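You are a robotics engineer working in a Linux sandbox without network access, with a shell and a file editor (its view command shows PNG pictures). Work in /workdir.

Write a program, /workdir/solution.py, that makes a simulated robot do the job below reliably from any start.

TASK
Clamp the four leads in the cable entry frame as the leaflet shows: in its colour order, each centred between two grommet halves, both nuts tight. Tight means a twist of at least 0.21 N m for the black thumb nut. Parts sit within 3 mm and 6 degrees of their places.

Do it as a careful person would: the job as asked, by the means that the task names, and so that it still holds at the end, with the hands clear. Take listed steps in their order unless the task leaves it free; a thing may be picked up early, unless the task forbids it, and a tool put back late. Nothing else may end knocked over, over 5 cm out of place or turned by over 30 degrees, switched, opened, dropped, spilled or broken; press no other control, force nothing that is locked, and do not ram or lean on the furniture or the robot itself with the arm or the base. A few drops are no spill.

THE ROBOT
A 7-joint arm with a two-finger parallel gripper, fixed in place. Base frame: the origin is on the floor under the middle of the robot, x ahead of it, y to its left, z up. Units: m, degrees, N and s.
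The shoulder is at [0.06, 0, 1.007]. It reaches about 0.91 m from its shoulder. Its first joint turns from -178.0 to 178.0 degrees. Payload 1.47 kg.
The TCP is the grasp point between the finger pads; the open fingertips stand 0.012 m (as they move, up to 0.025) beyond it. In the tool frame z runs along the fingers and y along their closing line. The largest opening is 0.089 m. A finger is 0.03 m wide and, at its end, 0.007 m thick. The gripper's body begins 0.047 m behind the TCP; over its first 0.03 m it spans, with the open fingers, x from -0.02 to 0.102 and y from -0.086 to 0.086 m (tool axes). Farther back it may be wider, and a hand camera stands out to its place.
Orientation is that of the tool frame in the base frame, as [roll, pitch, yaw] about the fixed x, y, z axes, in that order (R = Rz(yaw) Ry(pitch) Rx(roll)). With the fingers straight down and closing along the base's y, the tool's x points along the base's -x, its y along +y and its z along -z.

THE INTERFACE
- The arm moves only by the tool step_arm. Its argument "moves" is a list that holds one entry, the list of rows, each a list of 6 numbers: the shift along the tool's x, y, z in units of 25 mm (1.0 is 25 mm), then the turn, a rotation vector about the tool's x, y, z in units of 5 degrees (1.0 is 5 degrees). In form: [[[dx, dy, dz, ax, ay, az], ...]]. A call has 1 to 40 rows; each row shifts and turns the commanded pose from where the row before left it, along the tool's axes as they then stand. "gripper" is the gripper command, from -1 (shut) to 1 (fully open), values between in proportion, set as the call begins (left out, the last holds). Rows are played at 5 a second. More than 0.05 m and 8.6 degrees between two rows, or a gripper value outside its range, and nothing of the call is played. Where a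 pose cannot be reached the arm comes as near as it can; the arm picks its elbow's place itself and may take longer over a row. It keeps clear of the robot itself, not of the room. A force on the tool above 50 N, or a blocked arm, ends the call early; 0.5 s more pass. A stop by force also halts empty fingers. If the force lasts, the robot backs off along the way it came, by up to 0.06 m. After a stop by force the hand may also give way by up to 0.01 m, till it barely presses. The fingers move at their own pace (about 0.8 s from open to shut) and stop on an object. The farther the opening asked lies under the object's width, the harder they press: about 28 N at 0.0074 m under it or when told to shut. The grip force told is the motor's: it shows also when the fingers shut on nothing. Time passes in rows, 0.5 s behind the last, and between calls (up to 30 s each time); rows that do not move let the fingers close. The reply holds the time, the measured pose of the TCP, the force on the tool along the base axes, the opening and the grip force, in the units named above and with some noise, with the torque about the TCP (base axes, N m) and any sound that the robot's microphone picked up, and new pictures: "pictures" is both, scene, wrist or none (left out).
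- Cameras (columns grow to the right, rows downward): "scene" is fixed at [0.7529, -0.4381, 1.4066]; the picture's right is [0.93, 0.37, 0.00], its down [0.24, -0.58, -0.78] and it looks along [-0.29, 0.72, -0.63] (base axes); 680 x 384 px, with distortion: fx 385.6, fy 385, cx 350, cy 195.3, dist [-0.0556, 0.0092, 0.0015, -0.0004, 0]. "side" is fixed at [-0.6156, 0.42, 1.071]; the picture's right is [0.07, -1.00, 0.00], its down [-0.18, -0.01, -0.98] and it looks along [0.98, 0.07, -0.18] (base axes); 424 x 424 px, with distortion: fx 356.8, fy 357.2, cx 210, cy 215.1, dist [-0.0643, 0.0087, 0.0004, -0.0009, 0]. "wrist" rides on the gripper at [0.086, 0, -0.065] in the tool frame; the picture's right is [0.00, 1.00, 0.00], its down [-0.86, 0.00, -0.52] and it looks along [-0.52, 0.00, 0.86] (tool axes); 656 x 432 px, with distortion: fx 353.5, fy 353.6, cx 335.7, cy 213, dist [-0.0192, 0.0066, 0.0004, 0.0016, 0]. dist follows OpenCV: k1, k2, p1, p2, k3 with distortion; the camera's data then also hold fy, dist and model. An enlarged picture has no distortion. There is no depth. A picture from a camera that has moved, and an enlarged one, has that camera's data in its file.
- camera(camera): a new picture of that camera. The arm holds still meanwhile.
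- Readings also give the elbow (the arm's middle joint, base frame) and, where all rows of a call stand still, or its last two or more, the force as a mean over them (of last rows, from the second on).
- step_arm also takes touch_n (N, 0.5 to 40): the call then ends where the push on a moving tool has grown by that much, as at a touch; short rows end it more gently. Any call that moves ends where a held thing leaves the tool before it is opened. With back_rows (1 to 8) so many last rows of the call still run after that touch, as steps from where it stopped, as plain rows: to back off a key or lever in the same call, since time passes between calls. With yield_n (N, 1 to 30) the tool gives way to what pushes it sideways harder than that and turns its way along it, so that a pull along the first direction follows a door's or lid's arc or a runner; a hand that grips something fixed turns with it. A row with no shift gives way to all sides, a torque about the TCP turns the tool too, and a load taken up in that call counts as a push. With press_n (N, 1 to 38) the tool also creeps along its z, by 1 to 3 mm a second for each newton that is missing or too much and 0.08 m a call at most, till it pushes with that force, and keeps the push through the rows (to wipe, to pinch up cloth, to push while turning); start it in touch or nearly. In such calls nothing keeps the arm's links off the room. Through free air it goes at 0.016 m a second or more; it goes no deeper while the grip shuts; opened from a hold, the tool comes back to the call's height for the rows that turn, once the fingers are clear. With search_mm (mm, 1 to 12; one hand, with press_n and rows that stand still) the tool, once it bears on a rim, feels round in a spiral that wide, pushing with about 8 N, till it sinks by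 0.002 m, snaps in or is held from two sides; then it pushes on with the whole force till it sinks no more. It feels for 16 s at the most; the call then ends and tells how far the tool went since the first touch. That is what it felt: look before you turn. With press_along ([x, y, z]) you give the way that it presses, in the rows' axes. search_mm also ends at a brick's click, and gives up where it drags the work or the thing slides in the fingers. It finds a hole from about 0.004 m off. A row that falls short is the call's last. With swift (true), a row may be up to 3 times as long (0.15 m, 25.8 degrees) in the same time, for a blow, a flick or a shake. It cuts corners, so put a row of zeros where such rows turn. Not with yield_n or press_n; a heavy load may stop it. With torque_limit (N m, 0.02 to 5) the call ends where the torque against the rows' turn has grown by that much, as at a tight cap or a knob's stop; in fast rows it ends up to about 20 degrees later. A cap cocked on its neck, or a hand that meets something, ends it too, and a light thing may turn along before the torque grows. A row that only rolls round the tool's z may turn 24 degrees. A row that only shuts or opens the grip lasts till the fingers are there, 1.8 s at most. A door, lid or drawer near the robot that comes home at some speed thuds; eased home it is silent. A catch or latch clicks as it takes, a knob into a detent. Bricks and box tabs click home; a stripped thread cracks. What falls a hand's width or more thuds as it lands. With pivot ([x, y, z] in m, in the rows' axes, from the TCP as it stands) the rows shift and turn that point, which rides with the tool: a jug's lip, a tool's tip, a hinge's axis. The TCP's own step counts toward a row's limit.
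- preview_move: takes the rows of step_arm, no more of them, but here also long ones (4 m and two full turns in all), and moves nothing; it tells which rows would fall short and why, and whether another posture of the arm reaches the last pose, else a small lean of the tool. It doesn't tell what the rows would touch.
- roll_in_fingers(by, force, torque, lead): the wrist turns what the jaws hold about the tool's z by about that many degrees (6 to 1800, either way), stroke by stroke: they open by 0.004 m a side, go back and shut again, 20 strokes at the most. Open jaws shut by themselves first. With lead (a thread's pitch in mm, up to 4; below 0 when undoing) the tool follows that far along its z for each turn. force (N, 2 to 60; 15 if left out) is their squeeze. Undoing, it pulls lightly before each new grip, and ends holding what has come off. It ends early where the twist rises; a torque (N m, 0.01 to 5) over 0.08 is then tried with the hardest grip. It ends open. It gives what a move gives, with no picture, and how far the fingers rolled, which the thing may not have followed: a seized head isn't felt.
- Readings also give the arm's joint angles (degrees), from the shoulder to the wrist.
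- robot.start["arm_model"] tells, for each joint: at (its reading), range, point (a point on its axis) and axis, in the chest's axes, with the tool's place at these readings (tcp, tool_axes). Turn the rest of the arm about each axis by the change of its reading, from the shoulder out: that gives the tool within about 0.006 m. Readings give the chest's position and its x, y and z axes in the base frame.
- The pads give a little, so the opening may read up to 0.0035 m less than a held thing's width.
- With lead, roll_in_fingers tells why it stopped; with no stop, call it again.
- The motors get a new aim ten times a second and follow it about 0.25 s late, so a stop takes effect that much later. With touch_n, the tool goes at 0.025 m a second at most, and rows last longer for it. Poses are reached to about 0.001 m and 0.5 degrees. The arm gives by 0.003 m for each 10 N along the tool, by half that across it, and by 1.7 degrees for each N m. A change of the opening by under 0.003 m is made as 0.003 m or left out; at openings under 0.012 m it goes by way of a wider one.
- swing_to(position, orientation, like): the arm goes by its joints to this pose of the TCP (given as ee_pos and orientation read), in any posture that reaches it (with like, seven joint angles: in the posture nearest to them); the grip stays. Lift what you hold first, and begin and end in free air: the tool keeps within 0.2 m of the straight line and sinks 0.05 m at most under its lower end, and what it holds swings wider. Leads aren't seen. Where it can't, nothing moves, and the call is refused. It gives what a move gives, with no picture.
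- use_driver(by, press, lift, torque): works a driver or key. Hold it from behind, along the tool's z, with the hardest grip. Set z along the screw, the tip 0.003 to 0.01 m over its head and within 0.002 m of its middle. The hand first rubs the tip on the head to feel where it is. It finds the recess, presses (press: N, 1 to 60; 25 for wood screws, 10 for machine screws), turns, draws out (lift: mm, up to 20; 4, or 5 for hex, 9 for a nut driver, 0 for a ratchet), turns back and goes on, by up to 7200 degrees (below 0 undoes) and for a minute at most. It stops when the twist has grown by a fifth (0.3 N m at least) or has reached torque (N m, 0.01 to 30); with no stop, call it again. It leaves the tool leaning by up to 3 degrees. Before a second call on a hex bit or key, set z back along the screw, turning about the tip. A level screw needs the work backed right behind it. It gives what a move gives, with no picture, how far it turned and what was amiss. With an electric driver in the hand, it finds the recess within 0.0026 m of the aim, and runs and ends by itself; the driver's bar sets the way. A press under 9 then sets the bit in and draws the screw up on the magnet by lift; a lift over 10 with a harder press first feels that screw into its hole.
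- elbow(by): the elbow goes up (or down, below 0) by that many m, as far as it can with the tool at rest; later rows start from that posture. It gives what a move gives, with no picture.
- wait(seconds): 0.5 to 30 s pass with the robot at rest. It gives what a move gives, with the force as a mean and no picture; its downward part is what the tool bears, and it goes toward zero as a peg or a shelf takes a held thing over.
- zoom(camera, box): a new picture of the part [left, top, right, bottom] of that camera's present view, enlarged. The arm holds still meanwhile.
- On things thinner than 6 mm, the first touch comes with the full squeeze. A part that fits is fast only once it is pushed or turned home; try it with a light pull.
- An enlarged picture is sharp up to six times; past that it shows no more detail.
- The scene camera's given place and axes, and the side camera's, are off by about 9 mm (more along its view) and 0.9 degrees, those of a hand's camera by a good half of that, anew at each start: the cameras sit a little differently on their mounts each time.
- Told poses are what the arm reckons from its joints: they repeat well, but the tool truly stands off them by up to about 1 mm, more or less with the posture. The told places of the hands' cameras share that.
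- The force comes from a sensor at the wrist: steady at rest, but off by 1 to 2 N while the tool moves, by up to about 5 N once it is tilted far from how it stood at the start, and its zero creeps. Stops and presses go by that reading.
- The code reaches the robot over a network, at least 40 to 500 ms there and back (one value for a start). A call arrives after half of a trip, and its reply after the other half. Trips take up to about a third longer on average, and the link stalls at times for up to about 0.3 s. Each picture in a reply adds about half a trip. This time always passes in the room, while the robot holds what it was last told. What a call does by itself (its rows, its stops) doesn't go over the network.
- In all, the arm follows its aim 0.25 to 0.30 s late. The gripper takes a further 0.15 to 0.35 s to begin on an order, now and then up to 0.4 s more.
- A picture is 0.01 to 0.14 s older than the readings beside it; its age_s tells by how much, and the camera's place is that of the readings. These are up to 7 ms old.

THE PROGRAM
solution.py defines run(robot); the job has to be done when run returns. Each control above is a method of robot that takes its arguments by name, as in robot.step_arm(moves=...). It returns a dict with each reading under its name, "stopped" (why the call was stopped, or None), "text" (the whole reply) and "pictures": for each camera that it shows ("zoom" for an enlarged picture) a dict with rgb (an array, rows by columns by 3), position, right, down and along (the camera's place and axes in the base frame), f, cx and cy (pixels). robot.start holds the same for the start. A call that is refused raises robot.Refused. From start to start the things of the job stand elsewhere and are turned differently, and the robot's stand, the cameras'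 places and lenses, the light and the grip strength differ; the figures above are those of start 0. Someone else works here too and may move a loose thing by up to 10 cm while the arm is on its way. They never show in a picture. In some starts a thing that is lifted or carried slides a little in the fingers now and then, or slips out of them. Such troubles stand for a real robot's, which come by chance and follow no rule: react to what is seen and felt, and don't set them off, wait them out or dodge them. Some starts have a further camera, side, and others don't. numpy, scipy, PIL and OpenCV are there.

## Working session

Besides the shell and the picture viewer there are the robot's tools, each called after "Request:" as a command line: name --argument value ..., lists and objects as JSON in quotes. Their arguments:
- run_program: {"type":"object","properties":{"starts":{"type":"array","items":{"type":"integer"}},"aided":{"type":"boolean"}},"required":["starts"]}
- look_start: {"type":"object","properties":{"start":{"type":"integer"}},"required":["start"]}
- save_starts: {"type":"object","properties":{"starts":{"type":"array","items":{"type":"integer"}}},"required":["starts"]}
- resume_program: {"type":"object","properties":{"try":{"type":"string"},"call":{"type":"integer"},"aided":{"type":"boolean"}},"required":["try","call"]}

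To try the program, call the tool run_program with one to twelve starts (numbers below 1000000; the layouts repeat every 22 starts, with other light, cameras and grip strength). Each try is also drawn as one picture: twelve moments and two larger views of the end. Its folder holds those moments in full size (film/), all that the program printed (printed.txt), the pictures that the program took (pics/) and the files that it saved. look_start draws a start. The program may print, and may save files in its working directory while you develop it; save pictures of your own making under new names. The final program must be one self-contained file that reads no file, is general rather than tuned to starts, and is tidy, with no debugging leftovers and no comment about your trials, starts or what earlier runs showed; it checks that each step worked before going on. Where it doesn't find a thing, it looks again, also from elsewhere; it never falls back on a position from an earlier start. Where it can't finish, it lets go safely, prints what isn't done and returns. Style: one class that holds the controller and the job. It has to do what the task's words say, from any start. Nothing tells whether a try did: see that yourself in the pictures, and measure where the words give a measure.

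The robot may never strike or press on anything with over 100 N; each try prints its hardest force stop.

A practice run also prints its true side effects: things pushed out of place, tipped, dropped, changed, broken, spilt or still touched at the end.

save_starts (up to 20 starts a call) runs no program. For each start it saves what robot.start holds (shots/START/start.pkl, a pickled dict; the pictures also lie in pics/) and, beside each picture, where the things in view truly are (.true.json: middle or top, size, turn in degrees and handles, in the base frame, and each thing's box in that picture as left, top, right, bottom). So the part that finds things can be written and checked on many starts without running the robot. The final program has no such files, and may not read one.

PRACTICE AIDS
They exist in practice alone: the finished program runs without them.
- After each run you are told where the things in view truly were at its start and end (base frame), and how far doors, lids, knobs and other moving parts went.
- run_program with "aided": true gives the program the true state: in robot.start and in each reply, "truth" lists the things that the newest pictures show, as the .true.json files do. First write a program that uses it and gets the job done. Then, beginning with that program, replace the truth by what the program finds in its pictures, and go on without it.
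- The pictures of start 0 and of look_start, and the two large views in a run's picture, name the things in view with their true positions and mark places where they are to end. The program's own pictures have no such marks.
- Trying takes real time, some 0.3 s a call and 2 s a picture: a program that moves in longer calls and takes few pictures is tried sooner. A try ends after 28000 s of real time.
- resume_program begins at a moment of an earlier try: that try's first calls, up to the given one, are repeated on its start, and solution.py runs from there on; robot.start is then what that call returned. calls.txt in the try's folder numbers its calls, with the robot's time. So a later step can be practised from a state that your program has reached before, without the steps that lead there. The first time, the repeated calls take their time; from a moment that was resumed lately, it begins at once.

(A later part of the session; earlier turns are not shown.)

```bash
cd /workdir && cat src/vision.py
```

```text
# ---------------------------------------------------------------- seeing

# Each tint's log ratios of red and of blue to green and its log brightness, all against the bench's,
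# then their spreads.
TINTS = {
    "bench": (0.0, 0.0, -0.1, 0.035, 0.07, 0.45),
    "grey": (-0.09, 0.2, -0.3, 0.04, 0.06, 0.5),
    "paper": (-0.02, 0.17, 0.15, 0.04, 0.06, 0.3),
    "slate": (-0.22, 0.38, -0.6, 0.07, 0.09, 0.5),
    "blue": (-0.8, 1.0, -0.9, 0.3, 0.3, 0.5),
    "black": (-0.02, 0.15, -1.8, 0.12, 0.18, 0.35),
    "brass": (0.22, -0.85, -0.6, 0.1, 0.3, 0.45),
    "yellow": (0.15, -1.2, -0.2, 0.1, 0.3, 0.45),
    "orange": (0.75, -0.6, -0.3, 0.2, 0.3, 0.45),
    "green": (-1.2, -0.55, -0.8, 0.4, 0.25, 0.5),
}


def make_view(picture, position, mount, gap):
    """A picture of the wrist camera, taken with the TCP at this position."""
    axes = Rotation.from_matrix(np.column_stack([picture[k] for k in ("right", "down", "along")])).as_matrix()
    tool = pose(position, axes @ CAMERA[:3, :3].T)
    rgb = np.asarray(picture["rgb"], np.float32)
    return Record(rgb=rgb, image=cv2.GaussianBlur(16 * np.sqrt(rgb + 4), (0, 0), 0.7), tool=tool, pose=tool @ mount,
                  f=picture["f"], centre=np.array([picture["cx"], picture["cy"]]) - 0.5, gap=gap,
                  covers=[(jaws(gap), tool)])


def hue_and_light(rgb):
    logs = np.log(cv2.GaussianBlur(rgb, (0, 0), 0.7) + 6)
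    return logs[..., ::2] - logs[..., 1:2], logs.mean(2)


def bench_hue(pictures):
    """The commonest pale warm hue."""
    hues = np.vstack([hue[light > 4] for hue, light in (hue_and_light(rgb[::3, ::3]) for rgb in pictures)])
    counts, red, blue = np.histogram2d(*hues.T, bins=60, range=((-0.1, 0.3), (-0.6, -0.08)))
    i, j = np.unravel_index(cv2.GaussianBlur(counts, (0, 0), 2).argmax(), counts.shape)
    return np.array([red[i:i + 2].mean(), blue[j:j + 2].mean()], np.float32)


def add_tints(view, bench):
    """Gives the view, for each tint, a map of how likely each pixel is to have it."""
    hue, light = hue_and_light(view.rgb)
    hue = hue - bench
    plain = np.linalg.norm(hue, axis=2) < 0.07
    plain &= light > np.percentile(light, 90) - 0.8
    light = light - (np.median(light[plain]) if plain.mean() > 0.02 else np.percentile(light, 90))
    features = np.dstack([hue, light])
    odds = {name: (1 + np.sum(((features - np.float32(t[:3])) / np.float32(t[3:])) ** 2, 2) / 6) ** -4.5
            / float(np.prod(t[3:])) ** 0.5 for name, t in TINTS.items()}
    total = sum(odds.values()) + 0.002
    view.tints = {name: odds[name] / total for name in odds}
    view.tints["grey"] = view.tints["paper"] = view.tints["white"] = view.tints["grey"] + view.tints["paper"]
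    view.tints["brass"] = view.tints["yellow"] = view.tints["brass"] + view.tints["yellow"]
    view.tints["neutral"] = view.tints["black"] + view.tints["grey"]
    return view


def silhouette(view, bodies, grow=0):
    """The pixels that the bodies take up, and those within `grow` pixels of them."""
    mask = np.zeros(view.image.shape[:2], np.uint8)
    for form, T in bodies:
        for s in form.solids:
            pixels = np.clip(project(view, carry(T, s.corners)), -4000, 4000)
            hull = cv2.convexHull(np.round(8 * pixels).astype(np.int32))
            cv2.fillConvexPoly(mask, hull, 1, shift=3)
            if grow:
                cv2.polylines(mask, [hull], True, 1, 2 * int(grow), shift=3)
    return mask > 0


def scale(view, T):
    """Pixels for each mm at the place of T."""
    return view.f * MM / np.linalg.norm(T[:3, 3] - view.pose[:3, 3])


def fit(views, form, T, spread, blurs, covers=(), axes=np.eye(3), slack=0.5 * MM):
    """The pose near T at which the shape's edges lie best on those in the views.

    `spread` tells how far off T may be (mm and degrees, along `axes`). `blurs` (mm) narrow the choice of
    edges round by round. Each of several views may stand off its told place a little."""
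    basis = np.kron(np.eye(2), axes)
    prior = basis @ np.diag(np.r_[np.multiply(spread[:3], MM), np.radians(spread[3:])] ** -2.0) @ basis.T
    firmness = (slack if len(views) > 1 else 1e-6) ** -2
    shifts, guess = np.zeros((len(views), 3)), T
    for blur in blurs:
        H, g, terms = prior.copy(), prior @ offset(T, guess), []
        for view, shift in zip(views, shifts):
            U = pose(shift) @ T
            pixels = max(blur * scale(view, T), 1.0)
            marks = edge_points(view, form, U, covers, max(3.0, min(pixels, 8.0)))
            gap, sure = match(view, marks, pixels)
            J = pixel_rates(view, marks, U[:3, 3])
            weighted = J.T * sure / (1 + pixels ** 2 / 2)
            A, b = weighted @ J, weighted @ gap * 1.3
            K, c = np.linalg.inv(A[:3, :3] + firmness * np.eye(3)), b[:3] - firmness * shift
            H += A - A[:, :3] @ K @ A[:3]
            g += b - A[:, :3] @ K @ c
            terms.append((K, c, A[:3]))
        step = np.linalg.solve(H, g)
        for shift, (K, c, A) in zip(shifts, terms):
            shift += K @ (c - A @ step)
        T = nudged(T, step)
    return T


def support(views, form, T, covers=(), blur=0.4):
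    """The share of the shape's edges that the views bear out: of all, and of those that face the worst way."""
    sure, rates = [], []
    for view in views:
        marks = edge_points(view, form, T, covers, 3.0)
        sure.append(match(view, marks, max(blur * scale(view, T), 1.0))[1])
        rates.append(unit(pixel_rates(view, marks, T[:3, 3])[:, :3])[:, :2])
    sure, rates = np.concatenate(sure), np.vstack(rates)
    worst = np.linalg.eigvals(np.linalg.solve(rates.T @ rates + 3 * np.eye(2), rates.T * sure @ rates)).real.min()
    return sure.sum() / (len(sure) + 5), worst


def fill(views, form, T, tint, covers=()):
    """How much of what shows of the shape has the tint, less how much of the strip around it has."""
    totals = np.zeros((2, 2))
    for view in views:
        others, eye = [*covers, *view.covers, *riders(form, T)], view.pose[:3, 3]
        within = np.argwhere(silhouette(view, [(form, T)]))
        stride = 1 + len(within) // 400
        sights = unit(rays(view, within[::stride, ::-1]))
        shown = within[::stride][depths(eye, sights, [(form, T)]) < depths(eye, sights, others, 0.3 * MM)]
        strip = silhouette(view, [(form, T)], 2 + 3 * scale(view, T)) & ~silhouette(view, [(form, T), *others], 1)
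        totals += [(stride * view.tints[tint][tuple(shown.T)].sum(), stride * len(shown)),
                   (view.tints[tint][strip].sum(), strip.sum())]
    share = totals[:, 0] / (totals[:, 1] + 10)
    return share[0] - 0.7 * share[1]


def plan_view(views, tints, low, size, cell, z, covers):
    """Maps of the tints on the level z, from the corner `low` on, without what the bodies cover."""
    level = np.array([[cell, 0, low[0]], [0, cell, low[1]], [0, 0, z]])
    sums = np.zeros((size[1], size[0], len(tints) + 1), np.float32)
    for view in views:
        K = np.array([[view.f, 0, view.centre[0]], [0, view.f, view.centre[1]], [0, 0, 1]])
        to_picture = K @ view.pose[:3, :3].T @ (level - np.outer(view.pose[:3, 3], Z))
        rows, columns = np.indices(view.image.shape[:2], np.float32)
        steep = np.maximum(-unit(rays(view, np.dstack([columns, rows])[::8, ::8]))[..., 2], 0) ** 8
        weight = cv2.resize(steep.astype(np.float32), view.image.shape[1::-1]) * ~silhouette(view, view.covers, 2)
        free = ~silhouette(view, covers, 1)
        layers = np.dstack([view.tints[t] * weight * free for t in tints] + [weight * (0.02 + 0.98 * free)])
        sums += cv2.warpPerspective(layers.astype(np.float32), to_picture, size,
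                                    flags=cv2.INTER_LINEAR | cv2.WARP_INVERSE_MAP)
    return {t: sums[..., i] / (sums[..., -1] + 1e-4) for i, t in enumerate(tints)}


def sightings(views, sort, z, area, covers, most, faintest):
    """The poses on the level z, within the area's outline, at which the marks of a kind show best."""
    marks, headings, cell = sort.marks, sort.headings, sort.cell
    margin = max(np.linalg.norm(points, axis=1).max() for _, _, points in marks) * MM + 2 * cell
    low, (n, m) = area.min(0) - margin, ((np.ptp(area, axis=0) + 2 * margin) / cell + 2).astype(int).tolist()
    maps = plan_view(views, list({tint: 0 for tint, _, _ in marks}), low, (n, m), cell, z, covers)
    within = cv2.fillConvexPoly(np.zeros((m, n), np.uint8), np.int32((area - low) / cell), 1)
    rows, columns = np.nonzero(within * cv2.dilate(maps[marks[0][0]], np.ones((5, 5), np.uint8)) > 0.4)
    places, index = low + cell * np.c_[columns, rows], rows * n + columns
    scores = np.zeros((len(index), len(headings)), np.float32)
    for k, yaw in enumerate(headings):
        for tint, weight, points in marks:
            steps = np.round(points @ spin(Z, yaw)[:2, :2].T * MM / cell).astype(int) @ [1, n]
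            scores[:, k] += weight * maps[tint].ravel()[index[:, None] + steps].mean(1)
    found, best = [], scores.max(1, initial=0)
    while len(found) < most and best.max(initial=0) > faintest:
        i = best.argmax()
        found.append((best[i], pose((*places[i], z), spin(Z, headings[scores[i].argmax()]))))
        best[np.linalg.norm(places - places[i], axis=1) < max(18 * MM, margin / 3)] = 0
    return found


def patch(x, y, step=6.0):
    """Points that fill the box between these pairs of bounds."""
    return np.array(list(itertools.product(*(np.linspace(*b, 2 + int((b[1] - b[0]) / step)) for b in (x, y)))))


def border(x, y, step=8.0):
    points = patch((-x, x), (-y, y), step)
    return points[(np.abs(points) > [x - 0.1, y - 0.1]).any(1)]


def ring(radius):
    return circle(radius, (0, 0, 0), 14)[:, :2]


def calibrate(views):
    """The camera's true place on the hand, from pictures of the open fingers, and how well they bear it out."""
    form = finger_shape(views[0].gap)
    fixed = [Record(**{**vars(view), "pose": CAMERA, "covers": []}) for view in views]
    shifts = np.array(list(itertools.product(range(-18, 19, 2), range(-18, 19, 2), range(-30, 31, 2))))
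    shifts, contrast = shifts @ CAMERA[:3, :3].T * MM, 0
    for view in fixed:
        marks, bare = edge_points(view, form, LEVEL, spacing=8), np.float32(~silhouette(view, [(form, LEVEL)]))
        outward = sum(s * sample(bare, marks.pixel + 3 * s * marks.normal).ravel() for s in SIDES)
        grey, pixels = cv2.GaussianBlur(view.image.mean(2), (0, 0), 4), project(view, marks.world + shifts[:, None])
        contrast += sum(s * sample(grey, pixels + 8 * s * marks.normal) for s in SIDES) @ outward
    results = []
    for shift in shifts[np.argsort(-contrast)[:8]]:
        T = fit(fixed, form, pose(shift), (3, 3, 3, 0.01, 0.01, 0.01), (1.5, 1.5, 1, 1), slack=1e-6)
        T = fit(fixed, form, T, (2, 2, 2, 1, 1, 1), (1, 0.7, 0.5, 0.4, 0.3, 0.2, 0.2, *[0.1] * 5), slack=1e-6)
        results.append((inverse(T) @ CAMERA, support(fixed, form, T, blur=0.15)[0]))
    return max(results, key=lambda result: result[1])


# ---------------------------------------------------------------- finding things

PARTS = ("half", "lead", "bar", "washer", "nut")
LEAD_COLOURS = ("orange", "yellow", "green", "white")
HIGH_LEVELS = np.array([24, 36, 48, 60, 72]) * MM
LEVEL, OVER, ACROSS = np.eye(4), turned(X, 180), turned(Z, 90)


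def kind(name, forms, tint, count, marks, headings, cell, levels, rests, spread, tumbles=()):
    """How to know a kind of thing.

    Its `marks` are sought at these headings, on a map with cells of this size, at these levels (mm) above the
    bench. `rests` are the ways it mostly lies, against the pattern's pose, and `tumbles` the ways it may be turned
    after a fall."""
    return Record(name=name, role=name.split()[-1], forms=forms, tint=tint, count=count,
                  marks=[(tint, *m) if len(m) == 2 else m for m in marks], headings=headings, cell=cell * MM,
                  levels=np.multiply(levels, MM), rests=rests, spread=spread, tumbles=tumbles)


def catalogue():
    def lowered(mm, T=LEVEL):
        return pose((0, 0, -mm * MM)) @ T

    def all_round(axis, tilts, step, end=360):
        return [turned(Z, yaw) @ turned(axis, tilt) for tilt in tilts for yaw in range(0, end, step)]

    both_ways, disc = [LEVEL, turned(Z, 180)], np.vstack([ring(7), ring(12)])
    flat, loose = (6, 6, 0.3, 0.05, 0.05, 4), (6, 6, 8, 10, 10, 10)
    kinds = [
        kind("leaflet", [leaflet_shape()], "paper", 1,
             [(1, patch((-200, 200), (4, 40), 20)), (-1, patch((-200, 200), (-14, -8), 20)),
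              (-0.5, np.array([(-226, 2), (226, 2), (-235, 8), (235, 8)]))],
             range(0, 360, 3), 6, [3], [pose((x * MM, y * MM, 0)) for x in (-12, 0, 12) for y in (-8, 0, 8)],
             (15, 15, 0.3, 0.2, 0.05, 4)),
        kind("frame", [frame_shape()], "grey", 1,
             [(1, patch((-118, 118), (-32, 32), 16)), (-0.7, border(134, 48, 16)),
              ("yellow", 0.5, patch((-90, -54), (-30, -26), 12))], range(0, 360, 4), 4, [9], [lowered(9)], flat),
        kind("tray", [tray_shape()], "slate", 1, [(1, patch((-118, 118), (-56, 56), 16)), (-0.7, border(133, 70, 16))],
             range(0, 180, 4), 4, [5], [lowered(5, T) for T in both_ways], flat),
        kind("rack", [rack_shape()], "slate", 1, [(1.4, patch((-95, 95), (-33, 33), 10)), (-0.7, border(108, 47, 12))],
             range(0, 180, 4), 4, [10], [lowered(10)], flat),
        kind("bar", [bar_shape()], "grey", 1, [(1, patch((-106, 106), (-9, 9), 9)), (-0.8, border(121, 23, 12))],
             range(0, 180, 3), 3, [14], [LEVEL], loose,
             [turned(Y, pitch) @ turned(X, roll) for pitch in (0, 14, -14) for roll in (0, 45, 90, -45)]),
        kind("washer", [washer_shape()], "brass", 2, [(1, ring(7)), (-1, ring(16))], [0], 1.5, [10], [LEVEL],
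             (5, 5, 6, 15, 15, 1), [LEVEL, *all_round(X, (30, 65), 45)]),
        kind("nut", [nut_shape()], "black", 2,
             [(tint, *mark) for tint in ("neutral", "black") for mark in ((0.5, disc), (-0.5, ring(22)))], [0], 2, [13],
             [LEVEL], (5, 5, 6, 12, 12, 1), [LEVEL, OVER, *all_round(X, (25, 60, 90, 120, 155), 45)]),
    ]
    for colour, groove in (("blue", 8.2), ("black", 5.6)):
        kinds.append(kind(colour + " half", [half_shape(groove)], colour, 4,
                          [(1, patch((-17, 17), (-14, 14))), (-0.8, border(28, 24))], range(0, 180, 10), 2, [9],
                          [LEVEL, OVER, ACROSS, ACROSS @ OVER], (5, 5, 4, 6, 6, 12),
                          all_round(X, (0, 30, -30, 90), 30, 180) + all_round(Y, (30, -30, 90), 30, 180)))
    forms = [lead_shape(7.5), lead_shape(5)]
    boots = np.vstack([patch((50 * s, 66 * s)[::s], (-3, 3)) for s in SIDES])
    for colour in LEAD_COLOURS:
        kinds.append(kind(colour + " lead", forms, colour, 1,
                          [(0.7, patch((-38, 38), (-2, 2))), ("black", 0.5, boots), (-0.6, patch((-30, 30), (-15, 15), 31))],
                          range(0, 180, 4), 2, [11, 24], [ACROSS], loose,
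                          [turned(X, tilt) for tilt in (0, 15, -15, 30, -30, 50, -50)]))
    return {sort.name: sort for sort in kinds}


def body(thing):
    return thing.form, thing.T


def seeing(views, form, T, most=4):
    """The views that show the shape best."""
    points = carry(T, form.points[::max(1, len(form.points) // 40)])
    worth = []
    for view in views:
        eye = view.pose[:3, 3]
        seen = inside(view, project(view, points), 3) & ~hidden(points, eye, view.covers, 0)
        worth.append(seen.mean() ** 2 * scale(view, T) * max(unit(eye - T[:3, 3])[2], 0) if seen.mean() > 0.2 else 0)
    return [views[i] for i in np.argsort(worth)[::-1][:most] if worth[i] > 0.15 * max(worth)]


def grade(views, sort, form, T, covers):
    """How well the views bear out a thing at this pose: above 1 it is surely there.

    Of a lead only the cable is coloured. A nut is glossy and may look any shade of grey."""
    tinted = Record(solids=form.solids[:1], riders=[]) if sort.role == "lead" else form
    tints = (sort.tint, "neutral") if sort.role == "nut" else (sort.tint,)
    return support(views, form, T, covers)[0] + max(fill(views, tinted, T, tint, covers) for tint in tints)


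def nearby(bodies, form, T, margin=40 * MM):
    return [(f, U) for f, U in bodies if np.linalg.norm(U[:3, 3] - T[:3, 3]) < f.radius + form.radius + margin]


def shows_groove(views, T):
    """Whether the upper face of a grommet half is shaded by its groove rather than plain."""
    x, y = np.meshgrid(np.arange(-13, 14), np.arange(-12, 13, 2), indexing="ij")
    points = carry(T, np.dstack([x, y, np.full(x.shape, 9 * np.sign(T[2, 2]))]) * MM)
    ripples = []
    for view in views:
        pixels = project(view, points)
        if inside(view, pixels).all() and not hidden(points.reshape(-1, 3), view.pose[:3, 3], view.covers, 0).any():
            shade = np.median(sample(view.image, pixels).mean(2), axis=1)
            ripples.append(np.std(shade - np.polyval(np.polyfit(x[:, 0], shade, 1), x[:, 0])))
    return np.median(ripples) > 2.5 if ripples else T[2, 2] > 0


def upright(role, T):
    """The same pose of a symmetric thing, described with its z as far up as its symmetry allows."""
    if role == "lead":
        return T @ turned(Y, np.degrees(np.arctan2(T[2, 0], T[2, 2])))
    if role in ("bar", "washer") and T[2, 2] < 0:
        T = T @ OVER
    if role in ("washer", "nut"):
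        return T @ turned(Z, heading(T[2, :2]))
    return T


def best_fit(views, sort, guesses, covers):
    """The thing of this kind that fits the views best, from guesses (shape, pose)."""
    views, covers = seeing(views, *guesses[0]), nearby(covers, *guesses[0])
    grades = [0]
    size = np.clip(guesses[0][0].radius / (60 * MM), 1, 2)
    for blurs, spare, keep in ((size * np.array([3, 3, 2, 1.5, 1]), guesses[:1], 4),
                               ((1.5, 1, 0.7, 0.5, 0.4, 0.3, 0.3, 0.2), [], 1)):
        if views:
            guesses = spare + [(form, fit(views, form, T, sort.spread, blurs, covers)) for form, T in guesses]
            grades = [grade(views, sort, form, T, covers) for form, T in guesses]
            guesses = [guesses[i] for i in np.argsort(grades)[::-1][:keep]]
    form, T = guesses[0]
    if sort.role == "half" and views:
        other = fit(views, form, T @ OVER, sort.spread, (0.5, 0.3, 0.2), covers)
        if abs(T[2, 2]) > 0.8:
            T = T if shows_groove(views, T) == (T[2, 2] > 0) else other
        else:
            T = max((T, other), key=lambda U: support(views, form, U, covers)[0])
    return Record(kind=sort, name=sort.name, role=sort.role, form=form, T=upright(sort.role, T), grade=max(grades), seat=None)


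def tumbled_fit(views, seen, covers, bench):
    """The thing that fits the views best among all the ways it may have come to lie where it was seen."""
    for _ in range(3):
        place = pose(seen.T[:3, 3], spin(Z, heading(seen.T[:3, 0])))
        guesses = [(seen.form, lifted(T, max(0, bench - lowest([(seen.form, T)]))))
                   for T in (seen.T, *(place @ tumble for tumble in seen.kind.tumbles))]
        seen, before = best_fit(views, seen.kind, guesses, covers), seen
        if seen.grade < before.grade + 0.05:
            break
    return seen


def covering(things, name):
    """The bodies that may hide a thing of this name; the tray and the rack only lie under others."""
    return [body(t) for t in things if t.role not in ("tray", "rack") or name in ("tray", "rack")]


def sure(thing):
    """Whether a sighting can be trusted; what carries other things shows less of itself."""
    return thing.grade > (0.9 if thing.role in ("tray", "rack") or thing.form.riders else 1.15)


def candidates(views, sort, things, bench, area, anyhow):
    """The best fits of a kind to the places where its marks show."""
    covers, wanted = covering(things, sort.name), missing(things, sort)
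    tumbled = anyhow and sort.role in PARTS
    masks = [body(t) for t in things if t.kind.tint == sort.tint or t.role == "lead"] if anyhow else covers
    most, faintest = (wanted + 6, 0.1) if tumbled else (wanted + 3, 0.25)
    seen = [s for z in (*sort.levels, *(HIGH_LEVELS if tumbled else ()))
            for s in sightings(views, sort, bench + z, area, masks, most, faintest)]
    places = []
    for strength, T in sorted(seen, key=lambda s: -s[0]):
        if strength > 0.55 * max(s for s, _ in seen) and sum(np.hypot(*(T - U)[:2, 3]) < 25 * MM for U in places) < 2:
            places.append(T)
    fits = [best_fit(views, sort, [(form, T @ rest) for form in sort.forms for rest in sort.rests], covers)
            for T in places[:most]]
    if tumbled:
        return [tumbled_fit(views, t, covers, bench) for t in sorted(fits, key=lambda t: -t.grade)[:wanted + 2]]
    return fits


def search(views, kinds, things, bench, area, anyhow=False):
    """The missing things of these kinds that the views show within the area's outline.

    With `anyhow` they may also have tumbled, or lie on top of others."""
    found = [t for sort in kinds if missing(things, sort) for t in candidates(views, sort, things, bench, area, anyhow)]
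    new = []
    for thing in sorted(filter(sure, found), key=lambda t: -t.grade):
        if missing(things + new, thing.kind) and not any(same_place(thing, other) for other in things + new):
            new.append(thing)
    return new


def missing(things, sort):
    return sort.count - sum(t.kind is sort for t in things)


def same_place(thing, other):
    """Whether two sightings cannot both be true."""
    if "tray" in (thing.role, other.role) or "rack" in (thing.role, other.role):
        return False
    return np.linalg.norm(thing.T[:3, 3] - other.T[:3, 3]) < 8 * MM or clearance(*body(thing), [body(other)]) < -4 * MM


def bench_level(views, middle, levels):
    """The one of the levels on which the views agree best about where the bench is bare."""
    places = patch((-0.6, 0.6), (-0.6, 0.6), 0.008) + middle[:2]
    layers = [np.dstack([view.tints["bench"], ~silhouette(view, view.covers, 3)]) for view in views]

    def discord(z):
        pixels = [project(view, np.c_[places, np.full(len(places), z)]) for view in views]
        bare, seen = np.array([sample(layer, p) * inside(view, p)[:, None]
                               for view, layer, p in zip(views, layers, pixels)]).T
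        mean = np.sum(seen * bare, 1, keepdims=True) / (seen.sum(1, keepdims=True) + 1e-6)
        return np.average((bare - mean) ** 2, weights=seen)

    return min(levels, key=discord)


def bench_outline(views, level, middle):
    """The corners of the bench's top."""
    low, cell = middle[:2] - 0.8, 0.008
    bare = plan_view(views, ["bench"], low, (200, 200), cell, level, [])["bench"] > 0.5
    bare = cv2.morphologyEx(bare.astype(np.uint8), cv2.MORPH_OPEN, np.ones((3, 3), np.uint8))
    contours = cv2.findContours(bare, cv2.RETR_EXTERNAL, cv2.CHAIN_APPROX_SIMPLE)[0]
    return np.float32(low + cell * cv2.convexHull(max(contours, key=cv2.contourArea))[:, 0])


def colour_order(view, leaflet):
    """The leads' colours in the leaflet's view from above, from the end with the label on; None if unclear."""
    def share(tint, points):
        points = np.c_[points, np.zeros(len(points))] * MM
        return sample(view.tints[tint], project(view, carry(leaflet @ turned(X, LEAFLET_LEAN), points))[None]).mean()

    readings = []
    for middle, way in itertools.product(patch((130, 140), (42, 52), 1.0), SIDES):
        label = share("yellow", middle + way * np.array([(-36, -11), (-34, -11), (-23, -11), (-21, -11)]))
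        lanes = [{colour: share(colour, middle + way * np.array([(0.4 * x, y) for y in (10, 12, 14)]))
                  for colour in LEAD_COLOURS} for x in SLOTS]
        order = max(itertools.permutations(LEAD_COLOURS), key=lambda o: sum(lane[c] for lane, c in zip(lanes, o)))
        readings.append((min(label, *(lane[colour] for lane, colour in zip(lanes, order))), order))
    clarity, order = max(readings)
    return order if clarity > 0.5 else None
```

```bash
cd /workdir && sed -n 1,420p src/job.py
```

```text
# ---------------------------------------------------------------- the job

CRUISE = 110 * MM       # how high over the bench the hand and its load travel
HOVER = 30 * MM         # how far before its grip the hand takes a last look
NUT_TORQUE, THREAD_PITCH = 0.3, 1.25
TIGHTENINGS = 3         # one nut, the other, and the first once more
MOST_ATTEMPTS = 24
RINGS = ((0.45, 0.66), (0.48, 0.62), (0.44, 0.57))      # how far from the shoulder the bench is looked over
WHOLE_PICTURE = (0, 0, 656, 432)
FINER = (2, 1.5, 1, 0.7, 0.5, 0.4, 0.3, 0.2, 0.2, 0.15)
SEARCH_ORDER = (("lead",), ("bar",), ("tray",), ("rack",), ("half", "nut", "washer"))


class Job:
    """Drives the arm and clamps the leads. A step that does not work raises RuntimeError and is tried anew."""

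    def __init__(self, robot):
        self.robot = robot
        self.chain = read_chain(robot.start)
        self.kinds = catalogue()
        self.things, self.steps, self.held = [], [], None
        self.reviewed, self.tightened = False, 0
        self.mount, self.lens, self.hue = CAMERA, None, None
        self.bench, self.facing, self.outline = self.chain.shoulder[2] - 0.25, 0.0, None
        self.read(robot.start)

    def the(self, name):
        return next((t for t in self.things if t.name == name), None)

    def loose(self, name):
        return [t for t in self.things if t.name == name and not t.seat]

    def lying(self, but=None):
        """The things that are not in the hand."""
        return [t for t in self.things if t is not but and not (self.held and t is self.held.thing)]

    def bodies(self, but=None):
        return [body(t) for t in self.lying(but)]

    def forget(self, thing):
        self.things = [t for t in self.things if t is not thing]

    def load(self, T):
        """What the hand holds, with the tool at T."""
        if not self.held:
            return []
        form = self.held.thing.form
        if self.held.thing.role == "half":
            form = squeezed(form, self.held.hold.pose[:3, 1], min(1, (self.gap + 0.2 * MM) / self.held.hold.width))
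        return [(form, T @ self.held.pose)]

    def middle(self):
        return self.chain.shoulder + spin(Z, self.facing) @ (0.5 * X)

    # ------------------------------------------------------------ moving

    def read(self, reply):
        self.tool = pose(reply["ee_pos"], Rotation.from_euler("xyz", reply["orientation"], degrees=True).as_matrix())
        self.gap, self.squeeze = reply["finger_gap"], reply["gripper_force"]
        self.joints = np.array(reply["joint angles"])
        if self.held and (self.squeeze < 2 or self.gap < self.held.hold.width - 6 * MM):
            thing, self.held = self.held.thing, None
            self.forget(thing)
            raise RuntimeError(f"the {thing.name} has slipped out of the fingers")
        if self.held and "left the tool" in (reply["stopped"] or ""):
            raise RuntimeError(reply["stopped"])
        return reply["stopped"]

    def step(self, path, rests=0, **options):
        """Plays the poses and then some rows at rest; tells why the arm was stopped, if it was."""
        shifts = [offset(LEVEL, inverse(a) @ b) for a, b in zip([self.tool, *path], path)]
        rows = [np.r_[d[:3] / 0.025, np.degrees(d[3:]) / 5].tolist() for d in shifts] + [[0.0] * 6] * rests
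        return self.read(self.robot.step_arm(moves=[rows], **options))

    def glide(self, T, pace, rests=0, **options):
        """Goes straight to T in rows of this length."""
        length, turn = apart(self.tool, T)
        count = int(np.clip(np.ceil(max(length / pace, turn / 3)), 1, 36))
        d = offset(self.tool, T)
        return self.step([nudged(self.tool, d * (i + 1) / count) for i in range(count)], rests, **options)

    @staticmethod
    def expect(stopped):
        if stopped:
            raise RuntimeError(stopped)

    def move(self, T, rests=0):
        """Goes straight to T, where nothing should be met."""
        self.expect(self.glide(T, 10 * MM, rests, touch_n=12))

    def settle(self, T):
        self.move(T, 3)
        for _ in range(3):
            miss = offset(self.tool, T)
            if np.linalg.norm(miss[:2]) < 0.2 * MM:
                break
            self.move(nudged(self.tool, 0.7 * miss), 3)

    def grip(self, gap):
        return self.step([], 1, gripper=float(np.clip(2 * gap / OPEN - 1, -1, 1)))

    def free(self, joints, margin):
        """Whether the arm, the hand and its load keep clear of everything in this posture."""
        T = forward(self.chain, joints)[0]
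        own = [(jaws(self.gap), T), (wrist_shape(), T), *self.load(T)]
        floor = lowest(own) - margin
        tall = [(form, U) for form, U in self.bodies() if carry(U, form.corners)[:, 2].max() > floor]
        return (floor > self.bench and arm_clearance(self.chain, joints, tall) > margin
                and all(clearance(*part, tall) > margin for part in own))

    def inward(self, T, by):
        return pose(by * unit((self.chain.shoulder - T[:3, 3]) * (1, 1, 0))) @ T

    def raised(self, T, height=CRUISE):
        """The reachable pose nearest over T in which the hand and its load are this high over the bench."""
        T = lifted(T, max(0, self.bench + height - lowest([(jaws(self.gap), T), (wrist_shape(), T), *self.load(T)])))
        for pull in (0, 10, 20, 35, 50, 80, -30, -60):
            if posture(self.chain, self.inward(T, pull * MM)) is not None:
                return self.inward(T, pull * MM)
        raise RuntimeError("no way over the place")

    def rise(self):
        if lowest([(jaws(self.gap), self.tool), *self.load(self.tool)]) < self.bench + CRUISE - 5 * MM:
            self.expect(self.glide(self.raised(self.tool), 15 * MM))

    def travel(self, T):
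        """Takes the hand through the free air over the things to the pose over T."""
        self.rise()
        goal = self.raised(T)
        first, last = lifted(self.inward(self.tool, 0.12), 0.05), lifted(self.inward(goal, 0.12), 0.05)
        for route in ([goal], [last, goal], [first, goal], [first, last, goal]):
            postures = [posture(self.chain, stop) for stop in route]
            if all(q is not None for q in postures) and all(
                    self.free(q, 8 * MM) for a, b in zip([self.joints, *postures], postures)
                    for q in np.linspace(a, b, 3 + int(np.abs(b - a).max() / 8))[1:]):
                break
        else:
            raise RuntimeError("no free way to the place")
        for stop, joints in zip(route, postures):
            self.swing(stop, joints)

    def carry_to(self, T):
        """Takes the hand to just over T: straight there if the way is free, else high over the things."""
        d = offset(self.tool, backed(T, HOVER))
        postures = [posture(self.chain, nudged(self.tool, share * d)) for share in np.linspace(0, 1, 25)]
        if (all(q is not None and self.free(q, 6 * MM) for q in postures)
                and np.abs(np.diff([self.joints, *postures], axis=0)).max() < 10):
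            self.move(backed(T, HOVER))
        else:
            self.travel(T)

    def swing(self, T, joints, splits=2):
        """Goes by the joints to a posture, in shorter legs if need be, or else to any posture with the tool at T."""
        goal = dict(position=T[:3, 3].tolist(),
                    orientation=Rotation.from_matrix(T[:3, :3]).as_euler("xyz", degrees=True).tolist())
        try:
            reply = self.robot.swing_to(**goal, like=joints.tolist())
        except self.robot.Refused:
            halfway = (self.joints + joints) / 2
            if splits and np.abs(joints - halfway).max() > 15:
                self.swing(forward(self.chain, halfway)[0], halfway, splits - 1)
                return self.swing(T, joints, splits - 1)
            reply = self.robot.swing_to(**goal)
        self.expect(self.read(reply))

    # ------------------------------------------------------------ looking

    def zoom(self, box):
        self.step([], 1)
        picture = self.robot.zoom(camera="wrist", box=[int(round(side)) for side in box])["pictures"]["zoom"]
        view = make_view(picture, self.tool[:3, 3], self.mount, self.gap)
        return view if self.hue is None else add_tints(view, self.hue)

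    def picture(self, points, margin):
        """An enlarged picture of the points and a margin round them."""
        whole = Record(pose=self.tool @ self.mount, **self.lens)
        size = np.array(WHOLE_PICTURE[2:])
        pixels = np.clip(project(whole, np.vstack([points + margin * s * a for a in (X, Y) for s in SIDES])), 0, size)
        half = size / 2 * np.clip((np.ptp(pixels, axis=0) / size).max(), 0.2, 1)
        middle = np.clip((pixels.min(0) + pixels.max(0)) / 2, half, size - half)
        return self.zoom(np.r_[middle - half, middle + half])

    def frame_picture(self, *bodies):
        """An enlarged picture of the bodies with the frame under them, down to its foot."""
        points = np.vstack([carry(T, form.corners) for form, T in bodies])
        return self.picture(np.vstack([points, np.c_[points[:, :2], np.full(len(points), self.bench)]]), 28 * MM)

    def camera_at(self, eye, tilt):
        """The tool's pose with the camera at this place, turned away from the robot, and the fingers tilted outward."""
        axes = fingers_down(heading(eye - self.chain.shoulder)) @ spin(Y, tilt)
        return pose(eye - axes @ CAMERA[:3, 3], axes)

    def look_at(self, points, margin, sideways, inward):
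        """A picture of the points from about the direction that leans this many degrees from straight above."""
        point = points.mean(0)
        radial = spin(Z, heading(point - self.chain.shoulder))
        least = max(0.26, 1.3 * (np.linalg.norm(points - point, axis=1).max() + margin))
        for more, farther in itertools.product(sorted(range(48, -61, -12), key=abs), (0, 0.07, 0.15)):
            direction = radial @ spin(X, sideways) @ spin(Y, -inward - more) @ Z
            eye = point + (least + farther) * direction
            slant = np.degrees(np.arctan2(direction @ unit((self.chain.shoulder - eye) * (1, 1, 0)), direction[2]))
            T = self.camera_at(eye, 24 + slant)
            joints = posture(self.chain, T)
            if (joints is not None and lowest([(jaws(self.gap), T), *self.load(T)]) > self.bench + CRUISE
                    and self.free(joints, 15 * MM)):
                self.travel(T)
                return self.picture(points, margin)
        raise RuntimeError("no view of the place")

    def look_twice(self, points, margin, attempt=0):
        """Two pictures of the points from either side of their length, from other directions at each attempt."""
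        spans = (points - points.mean(0)) @ spin(Z, heading(points.mean(0) - self.chain.shoulder))[:, :2]
        choices = sorted(((0, 22), (19, 15), (-19, 15)), key=lambda way: np.std(spans @ way) * (1.4 if way[0] else 1))
        inward, sideways = choices[attempt % 3]
        views = [self.look_at(points, margin, s * sideways, s * inward) for s in SIDES]
        for view in views:
            view.covers += self.load(view.tool)
        return views

    def overhead(self, radius, turn):
        """A pose high over the bench with the camera looking straight down, or a little inward near the robot."""
        eye = self.chain.shoulder + spin(Z, self.facing + turn) @ (radius, 0, 0.165)
        return self.camera_at(eye, min(31, 31 + 190 * (radius - 0.52)))

    def sweep(self, radius, turns):
        """Pictures from high over the bench, along an arc round the shoulder."""
        views = []
        for turn in turns:
            with contextlib.suppress(self.robot.Refused):
                self.travel(self.overhead(radius, turn))
                views.append(self.zoom(WHOLE_PICTURE))
                views[-1].covers += self.load(views[-1].tool)
        if not views:
            raise RuntimeError("no way over the bench")
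        return views

    def face_bench(self):
        """Finds the camera's true place on the hand, and the bench, at which the room's camera is roughly aimed."""
        scene = self.robot.start["pictures"]["scene"]
        eye, along = np.array(scene["position"]), np.array(scene["along"])
        self.facing = self.facing or heading(eye + along * (self.bench - eye[2]) / along[2] - self.chain.shoulder)
        views, fingers = [], []
        for turn in (20, 0, -20):
            views += self.sweep(0.58, [turn])
            fingers += [self.zoom((15, 225, 330, 432)), self.zoom((341, 225, 656, 432))]
        self.mount, quality = calibrate(fingers)
        self.lens, self.hue = dict(f=views[0].f, centre=views[0].centre), bench_hue([view.rgb for view in views])
        self.see_bench([add_tints(view, self.hue) for view in views])
        if quality < 0.5:
            raise RuntimeError("the fingers do not show clearly")

    def see_bench(self, views):
        """Notes the bench's outline and the direction to its middle."""
        self.outline = bench_outline(views, self.bench, self.middle())
        moments = cv2.moments(self.outline - np.float32(self.chain.shoulder[:2]))
        self.facing = heading((moments["m10"], moments["m01"]))

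    def prepare(self, attempt):
        """Finds the bench, all the things and the leaflet's order."""
        self.things = []
        self.grip(OPEN)
        self.face_bench()
        near, far = RINGS[attempt % 3]
        views = self.sweep(near, (-50, -17, 17, 50)) + self.sweep(far, (55, 33, 11, -11, -33, -55))
        self.bench = bench_level(views, self.middle(), self.bench + np.arange(-0.12, 0.12, 0.005)) - 4 * MM
        self.see_bench(views)
        self.take_in(views, self.outline, (("leaflet",), ("frame",)))
        frame = self.the("frame")
        if not frame or not self.the("leaflet"):
            raise RuntimeError("the frame or the leaflet is not to be seen")
        close = self.look_twice(carry(frame.T, frame.form.corners), 15 * MM)
        frame.T = fit(close, *body(frame), (5, 5, 5, 0.05, 0.05, 3), (3, 2, *FINER))
        self.bench = frame.T[2, 3]
        self.take_in(views, self.outline, SEARCH_ORDER)
        self.read_leaflet()

    def take_in(self, views, area, groups, anyhow=False):
        """Adds the missing things that the views show, one group of roles after the other."""
        for roles in groups:
            kinds = [sort for sort in self.kinds.values() if sort.role in roles and missing(self.things, sort)]
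            self.things += search(views, kinds, self.lying(), self.bench, area, anyhow)

    def read_leaflet(self):
        leaflet = self.the("leaflet")
        panel = carry(leaflet.T @ turned(X, LEAFLET_LEAN), np.c_[patch((67, 200), (9, 96), 200), np.zeros(4)] * MM)
        for sideways, inward in ((0, 35), (20, 30), (-20, 30), (0, 20)):
            view = self.look_at(panel, 15 * MM, sideways, inward)
            order = colour_order(view, fit([view], *body(leaflet), (4, 4, 1, 0.2, 0.05, 1), (3, 2, 1.5, 1, 0.7, 0.5)))
            leads = [self.find(colour + " lead")[0] for colour in order or ()]
            if leads:
                self.steps = seats([(lead.name, "blue half" if lead.form.high[0] > 9 * MM else "black half")
                                    for lead in leads])
                return
        raise RuntimeError("the leaflet cannot be read")

    def survey(self, attempt):
        """Looks over the whole bench, from other places at each attempt, and finds all the loose things anew."""
        turns = np.linspace(-58, 58, 6 + attempt % 2)
        near, far = RINGS[(attempt + 1) % 3]
        views = self.sweep(near, turns[::2]) + self.sweep(far, turns[::-1])
        self.find_frame(views)
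        self.things = [t for t in self.things
                       if t.seat or t.role in ("frame", "leaflet") or self.held and t is self.held.thing]
        self.take_in(views, self.outline, SEARCH_ORDER)
        self.take_in(views, self.outline, SEARCH_ORDER, anyhow=True)

    def find(self, name):
        """The loose things of this name, looked for if need be."""
        for attempt in range(3):
            if not self.loose(name):
                self.survey(attempt)
        if not self.loose(name):
            raise RuntimeError(f"no {name} is to be seen")
        return self.loose(name)

    def look_around(self, place, attempt):
        """Looks for what has gone missing near a place."""
        middle = np.r_[place[:2], self.bench + 20 * MM]
        views = self.look_twice(middle[None], 0.2, attempt)
        self.take_in(views, circle(0.19, middle)[:, :2], SEARCH_ORDER, anyhow=True)

    def refit(self, views, thing, doubt=0):
        """Corrects a thing's pose by the views and tells whether they show it.

        A fit with a grade below `doubt` is set against all the other ways that the thing may lie."""
        covers = covering(self.lying(but=thing), thing.name)
        guesses = [body(thing), (thing.form, pose(thing.T[:3, 3], levelled(thing.T[:3, :3])))]
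        seen = best_fit(views, thing.kind, guesses, covers)
        if seen.grade < doubt:
            seen = tumbled_fit(views, seen, covers, self.bench)
        if sure(seen):
            thing.T = seen.T
        return sure(seen)

    def inspect(self, thing, attempt):
        """Looks closely at a thing and its neighbours, and at the frame if that is among them."""
        views = self.look_twice(carry(thing.T, thing.form.corners), 35 * MM, attempt)
        for other in self.lying(but=thing):
            if not other.seat and clearance(*body(thing), [body(other)], 30 * MM) < 30 * MM:
                if other.role == "frame":
                    self.see_frame(views, [body(thing)])
                elif other.role != "leaflet":
                    self.refit(views, other)
        if not self.refit(views, thing, 1.4 if abs(thing.T[2, 2]) > 0.95 else 1.7):
            self.forget(thing)
            self.look_around(thing.T[:3, 3], attempt + 1)
            raise RuntimeError(f"the {thing.name} is not where it was")

    def see_frame(self, views, covers):
        """Corrects the frame's pose by close views."""
        frame = self.the("frame")
        level = pose((*frame.T[:2, 3], self.bench), spin(Z, heading(frame.T[:3, 0])))
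        fits = []
        for shift in (None, 0, 8, -8, 16, -16):
            T = level if shift is None else fit(views, frame.form, level @ pose(shift * MM * X),
                                                (6, 6, 0.02, 0.01, 0.01, 3), (6, 5, 4, 3, 2), covers)
            T = fit(views, frame.form, T, (3, 3, 1, 0.05, 0.05, 2), FINER, covers)
            fits.append((support(views, frame.form, T, covers)[1] - 0.02 * abs(T[2, 3] - self.bench) / MM, T))
            quality, T = max(fits, key=lambda result: result[0])
            if shift is not None and quality > 0.45:
                break
        if quality < 0.33:
            raise RuntimeError("the frame is not where it was")
        self.set_frame(T)

    def find_frame(self, views):
        """Finds the frame in wide views, wherever it has got to."""
        frame = self.the("frame")
        found = search(views, [frame.kind], [], self.bench, circle(0.15, frame.T[:3, 3])[:, :2])
        seen = max([best_fit(views, frame.kind, [body(frame)], []), *found], key=lambda t: t.grade)
        if not sure(seen):
            raise RuntimeError("the frame is not to be seen")
        self.set_frame(lined_up("frame", frame.T, seen.T))

    def set_frame(self, T):
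        """Notes the frame's pose, and with it that of all the parts on it."""
        frame = self.the("frame")
        frame.T, frame.form.riders = T, [(t.form, t.on_frame) for t in self.things if t.seat]
        for thing in self.things:
            if thing.seat:
                thing.T = T @ thing.on_frame

    def see_load(self, view):
        """Corrects how the held thing sits in the hand, where it may have slid."""
        (form, T), = self.load(view.tool)
        axes, fits = view.tool[:3, :3], []
        for x, z in ((0, 0), (0, 4), (4, 0), (-4, 0), (0, 8)):
            U = fit([view], form, pose(axes @ (x, 0, z) * MM) @ T, (3, 0.5, 3, 1, 5, 1), (2, *FINER), axes=axes)
            fits.append((np.mean(support([view], form, U, blur=0.2)) - 0.003 * np.hypot(x, z), U))
        quality, T = max(fits, key=lambda result: result[0])
        if quality < 0.36:
            raise RuntimeError(f"the {self.held.thing.name} has shifted in the hand")
        self.held.pose = inverse(view.tool) @ T

    # ------------------------------------------------------------ planning

    def room(self, T, width, opening, bodies):
        """How much room the jaws have at T while they move between two gaps; None where the hand cannot be."""
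        if (lowest([(jaws(width), T)]) < self.bench + MM or lowest([(wrist_shape(), T)]) < self.bench + 8 * MM
                or any(clearance(jaws(gap), T, bodies, MM) < MM for gap in {opening, width, (width + opening) / 2})):
            return None
        joints = posture(self.chain, T)
        if (joints is None or clearance(wrist_shape(), T, bodies) < 8 * MM
                or arm_clearance(self.chain, joints, bodies) < 10 * MM
                or any(clearance(jaws(opening), backed(T, by * MM), bodies, MM) < MM for by in (14, 28))):
            return None
        spare = clearance(jaws(opening), lifted(T, 4 * MM), bodies, 5 * MM)
        return Record(cost=0.03 * abs(joints[6]) + 3 * (5 - spare / MM) + max(0, 50 - joints[3]))

    def pick_ways(self, thing, choices):
        """Those of the holds by which the thing can be picked up where it lies, roughly the best first."""
        others = self.bodies(but=thing)
        above = [body(t) for t in self.things if t.role in PARTS and t.T[2, 3] > thing.T[2, 3] + 4 * MM]
        if any(clearance(thing.form, lifted(thing.T, by * MM), above) < -1.5 * MM for by in range(8, 60, 8)):
            return
        for hold in sorted(choices, key=lambda hold: hold.cost):
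            T = lifted(thing.T @ hold.pose, 2.5 * MM * hold.pinch)
            for extra, cost in ((12 * MM, 0), (7 * MM, 10)):
```

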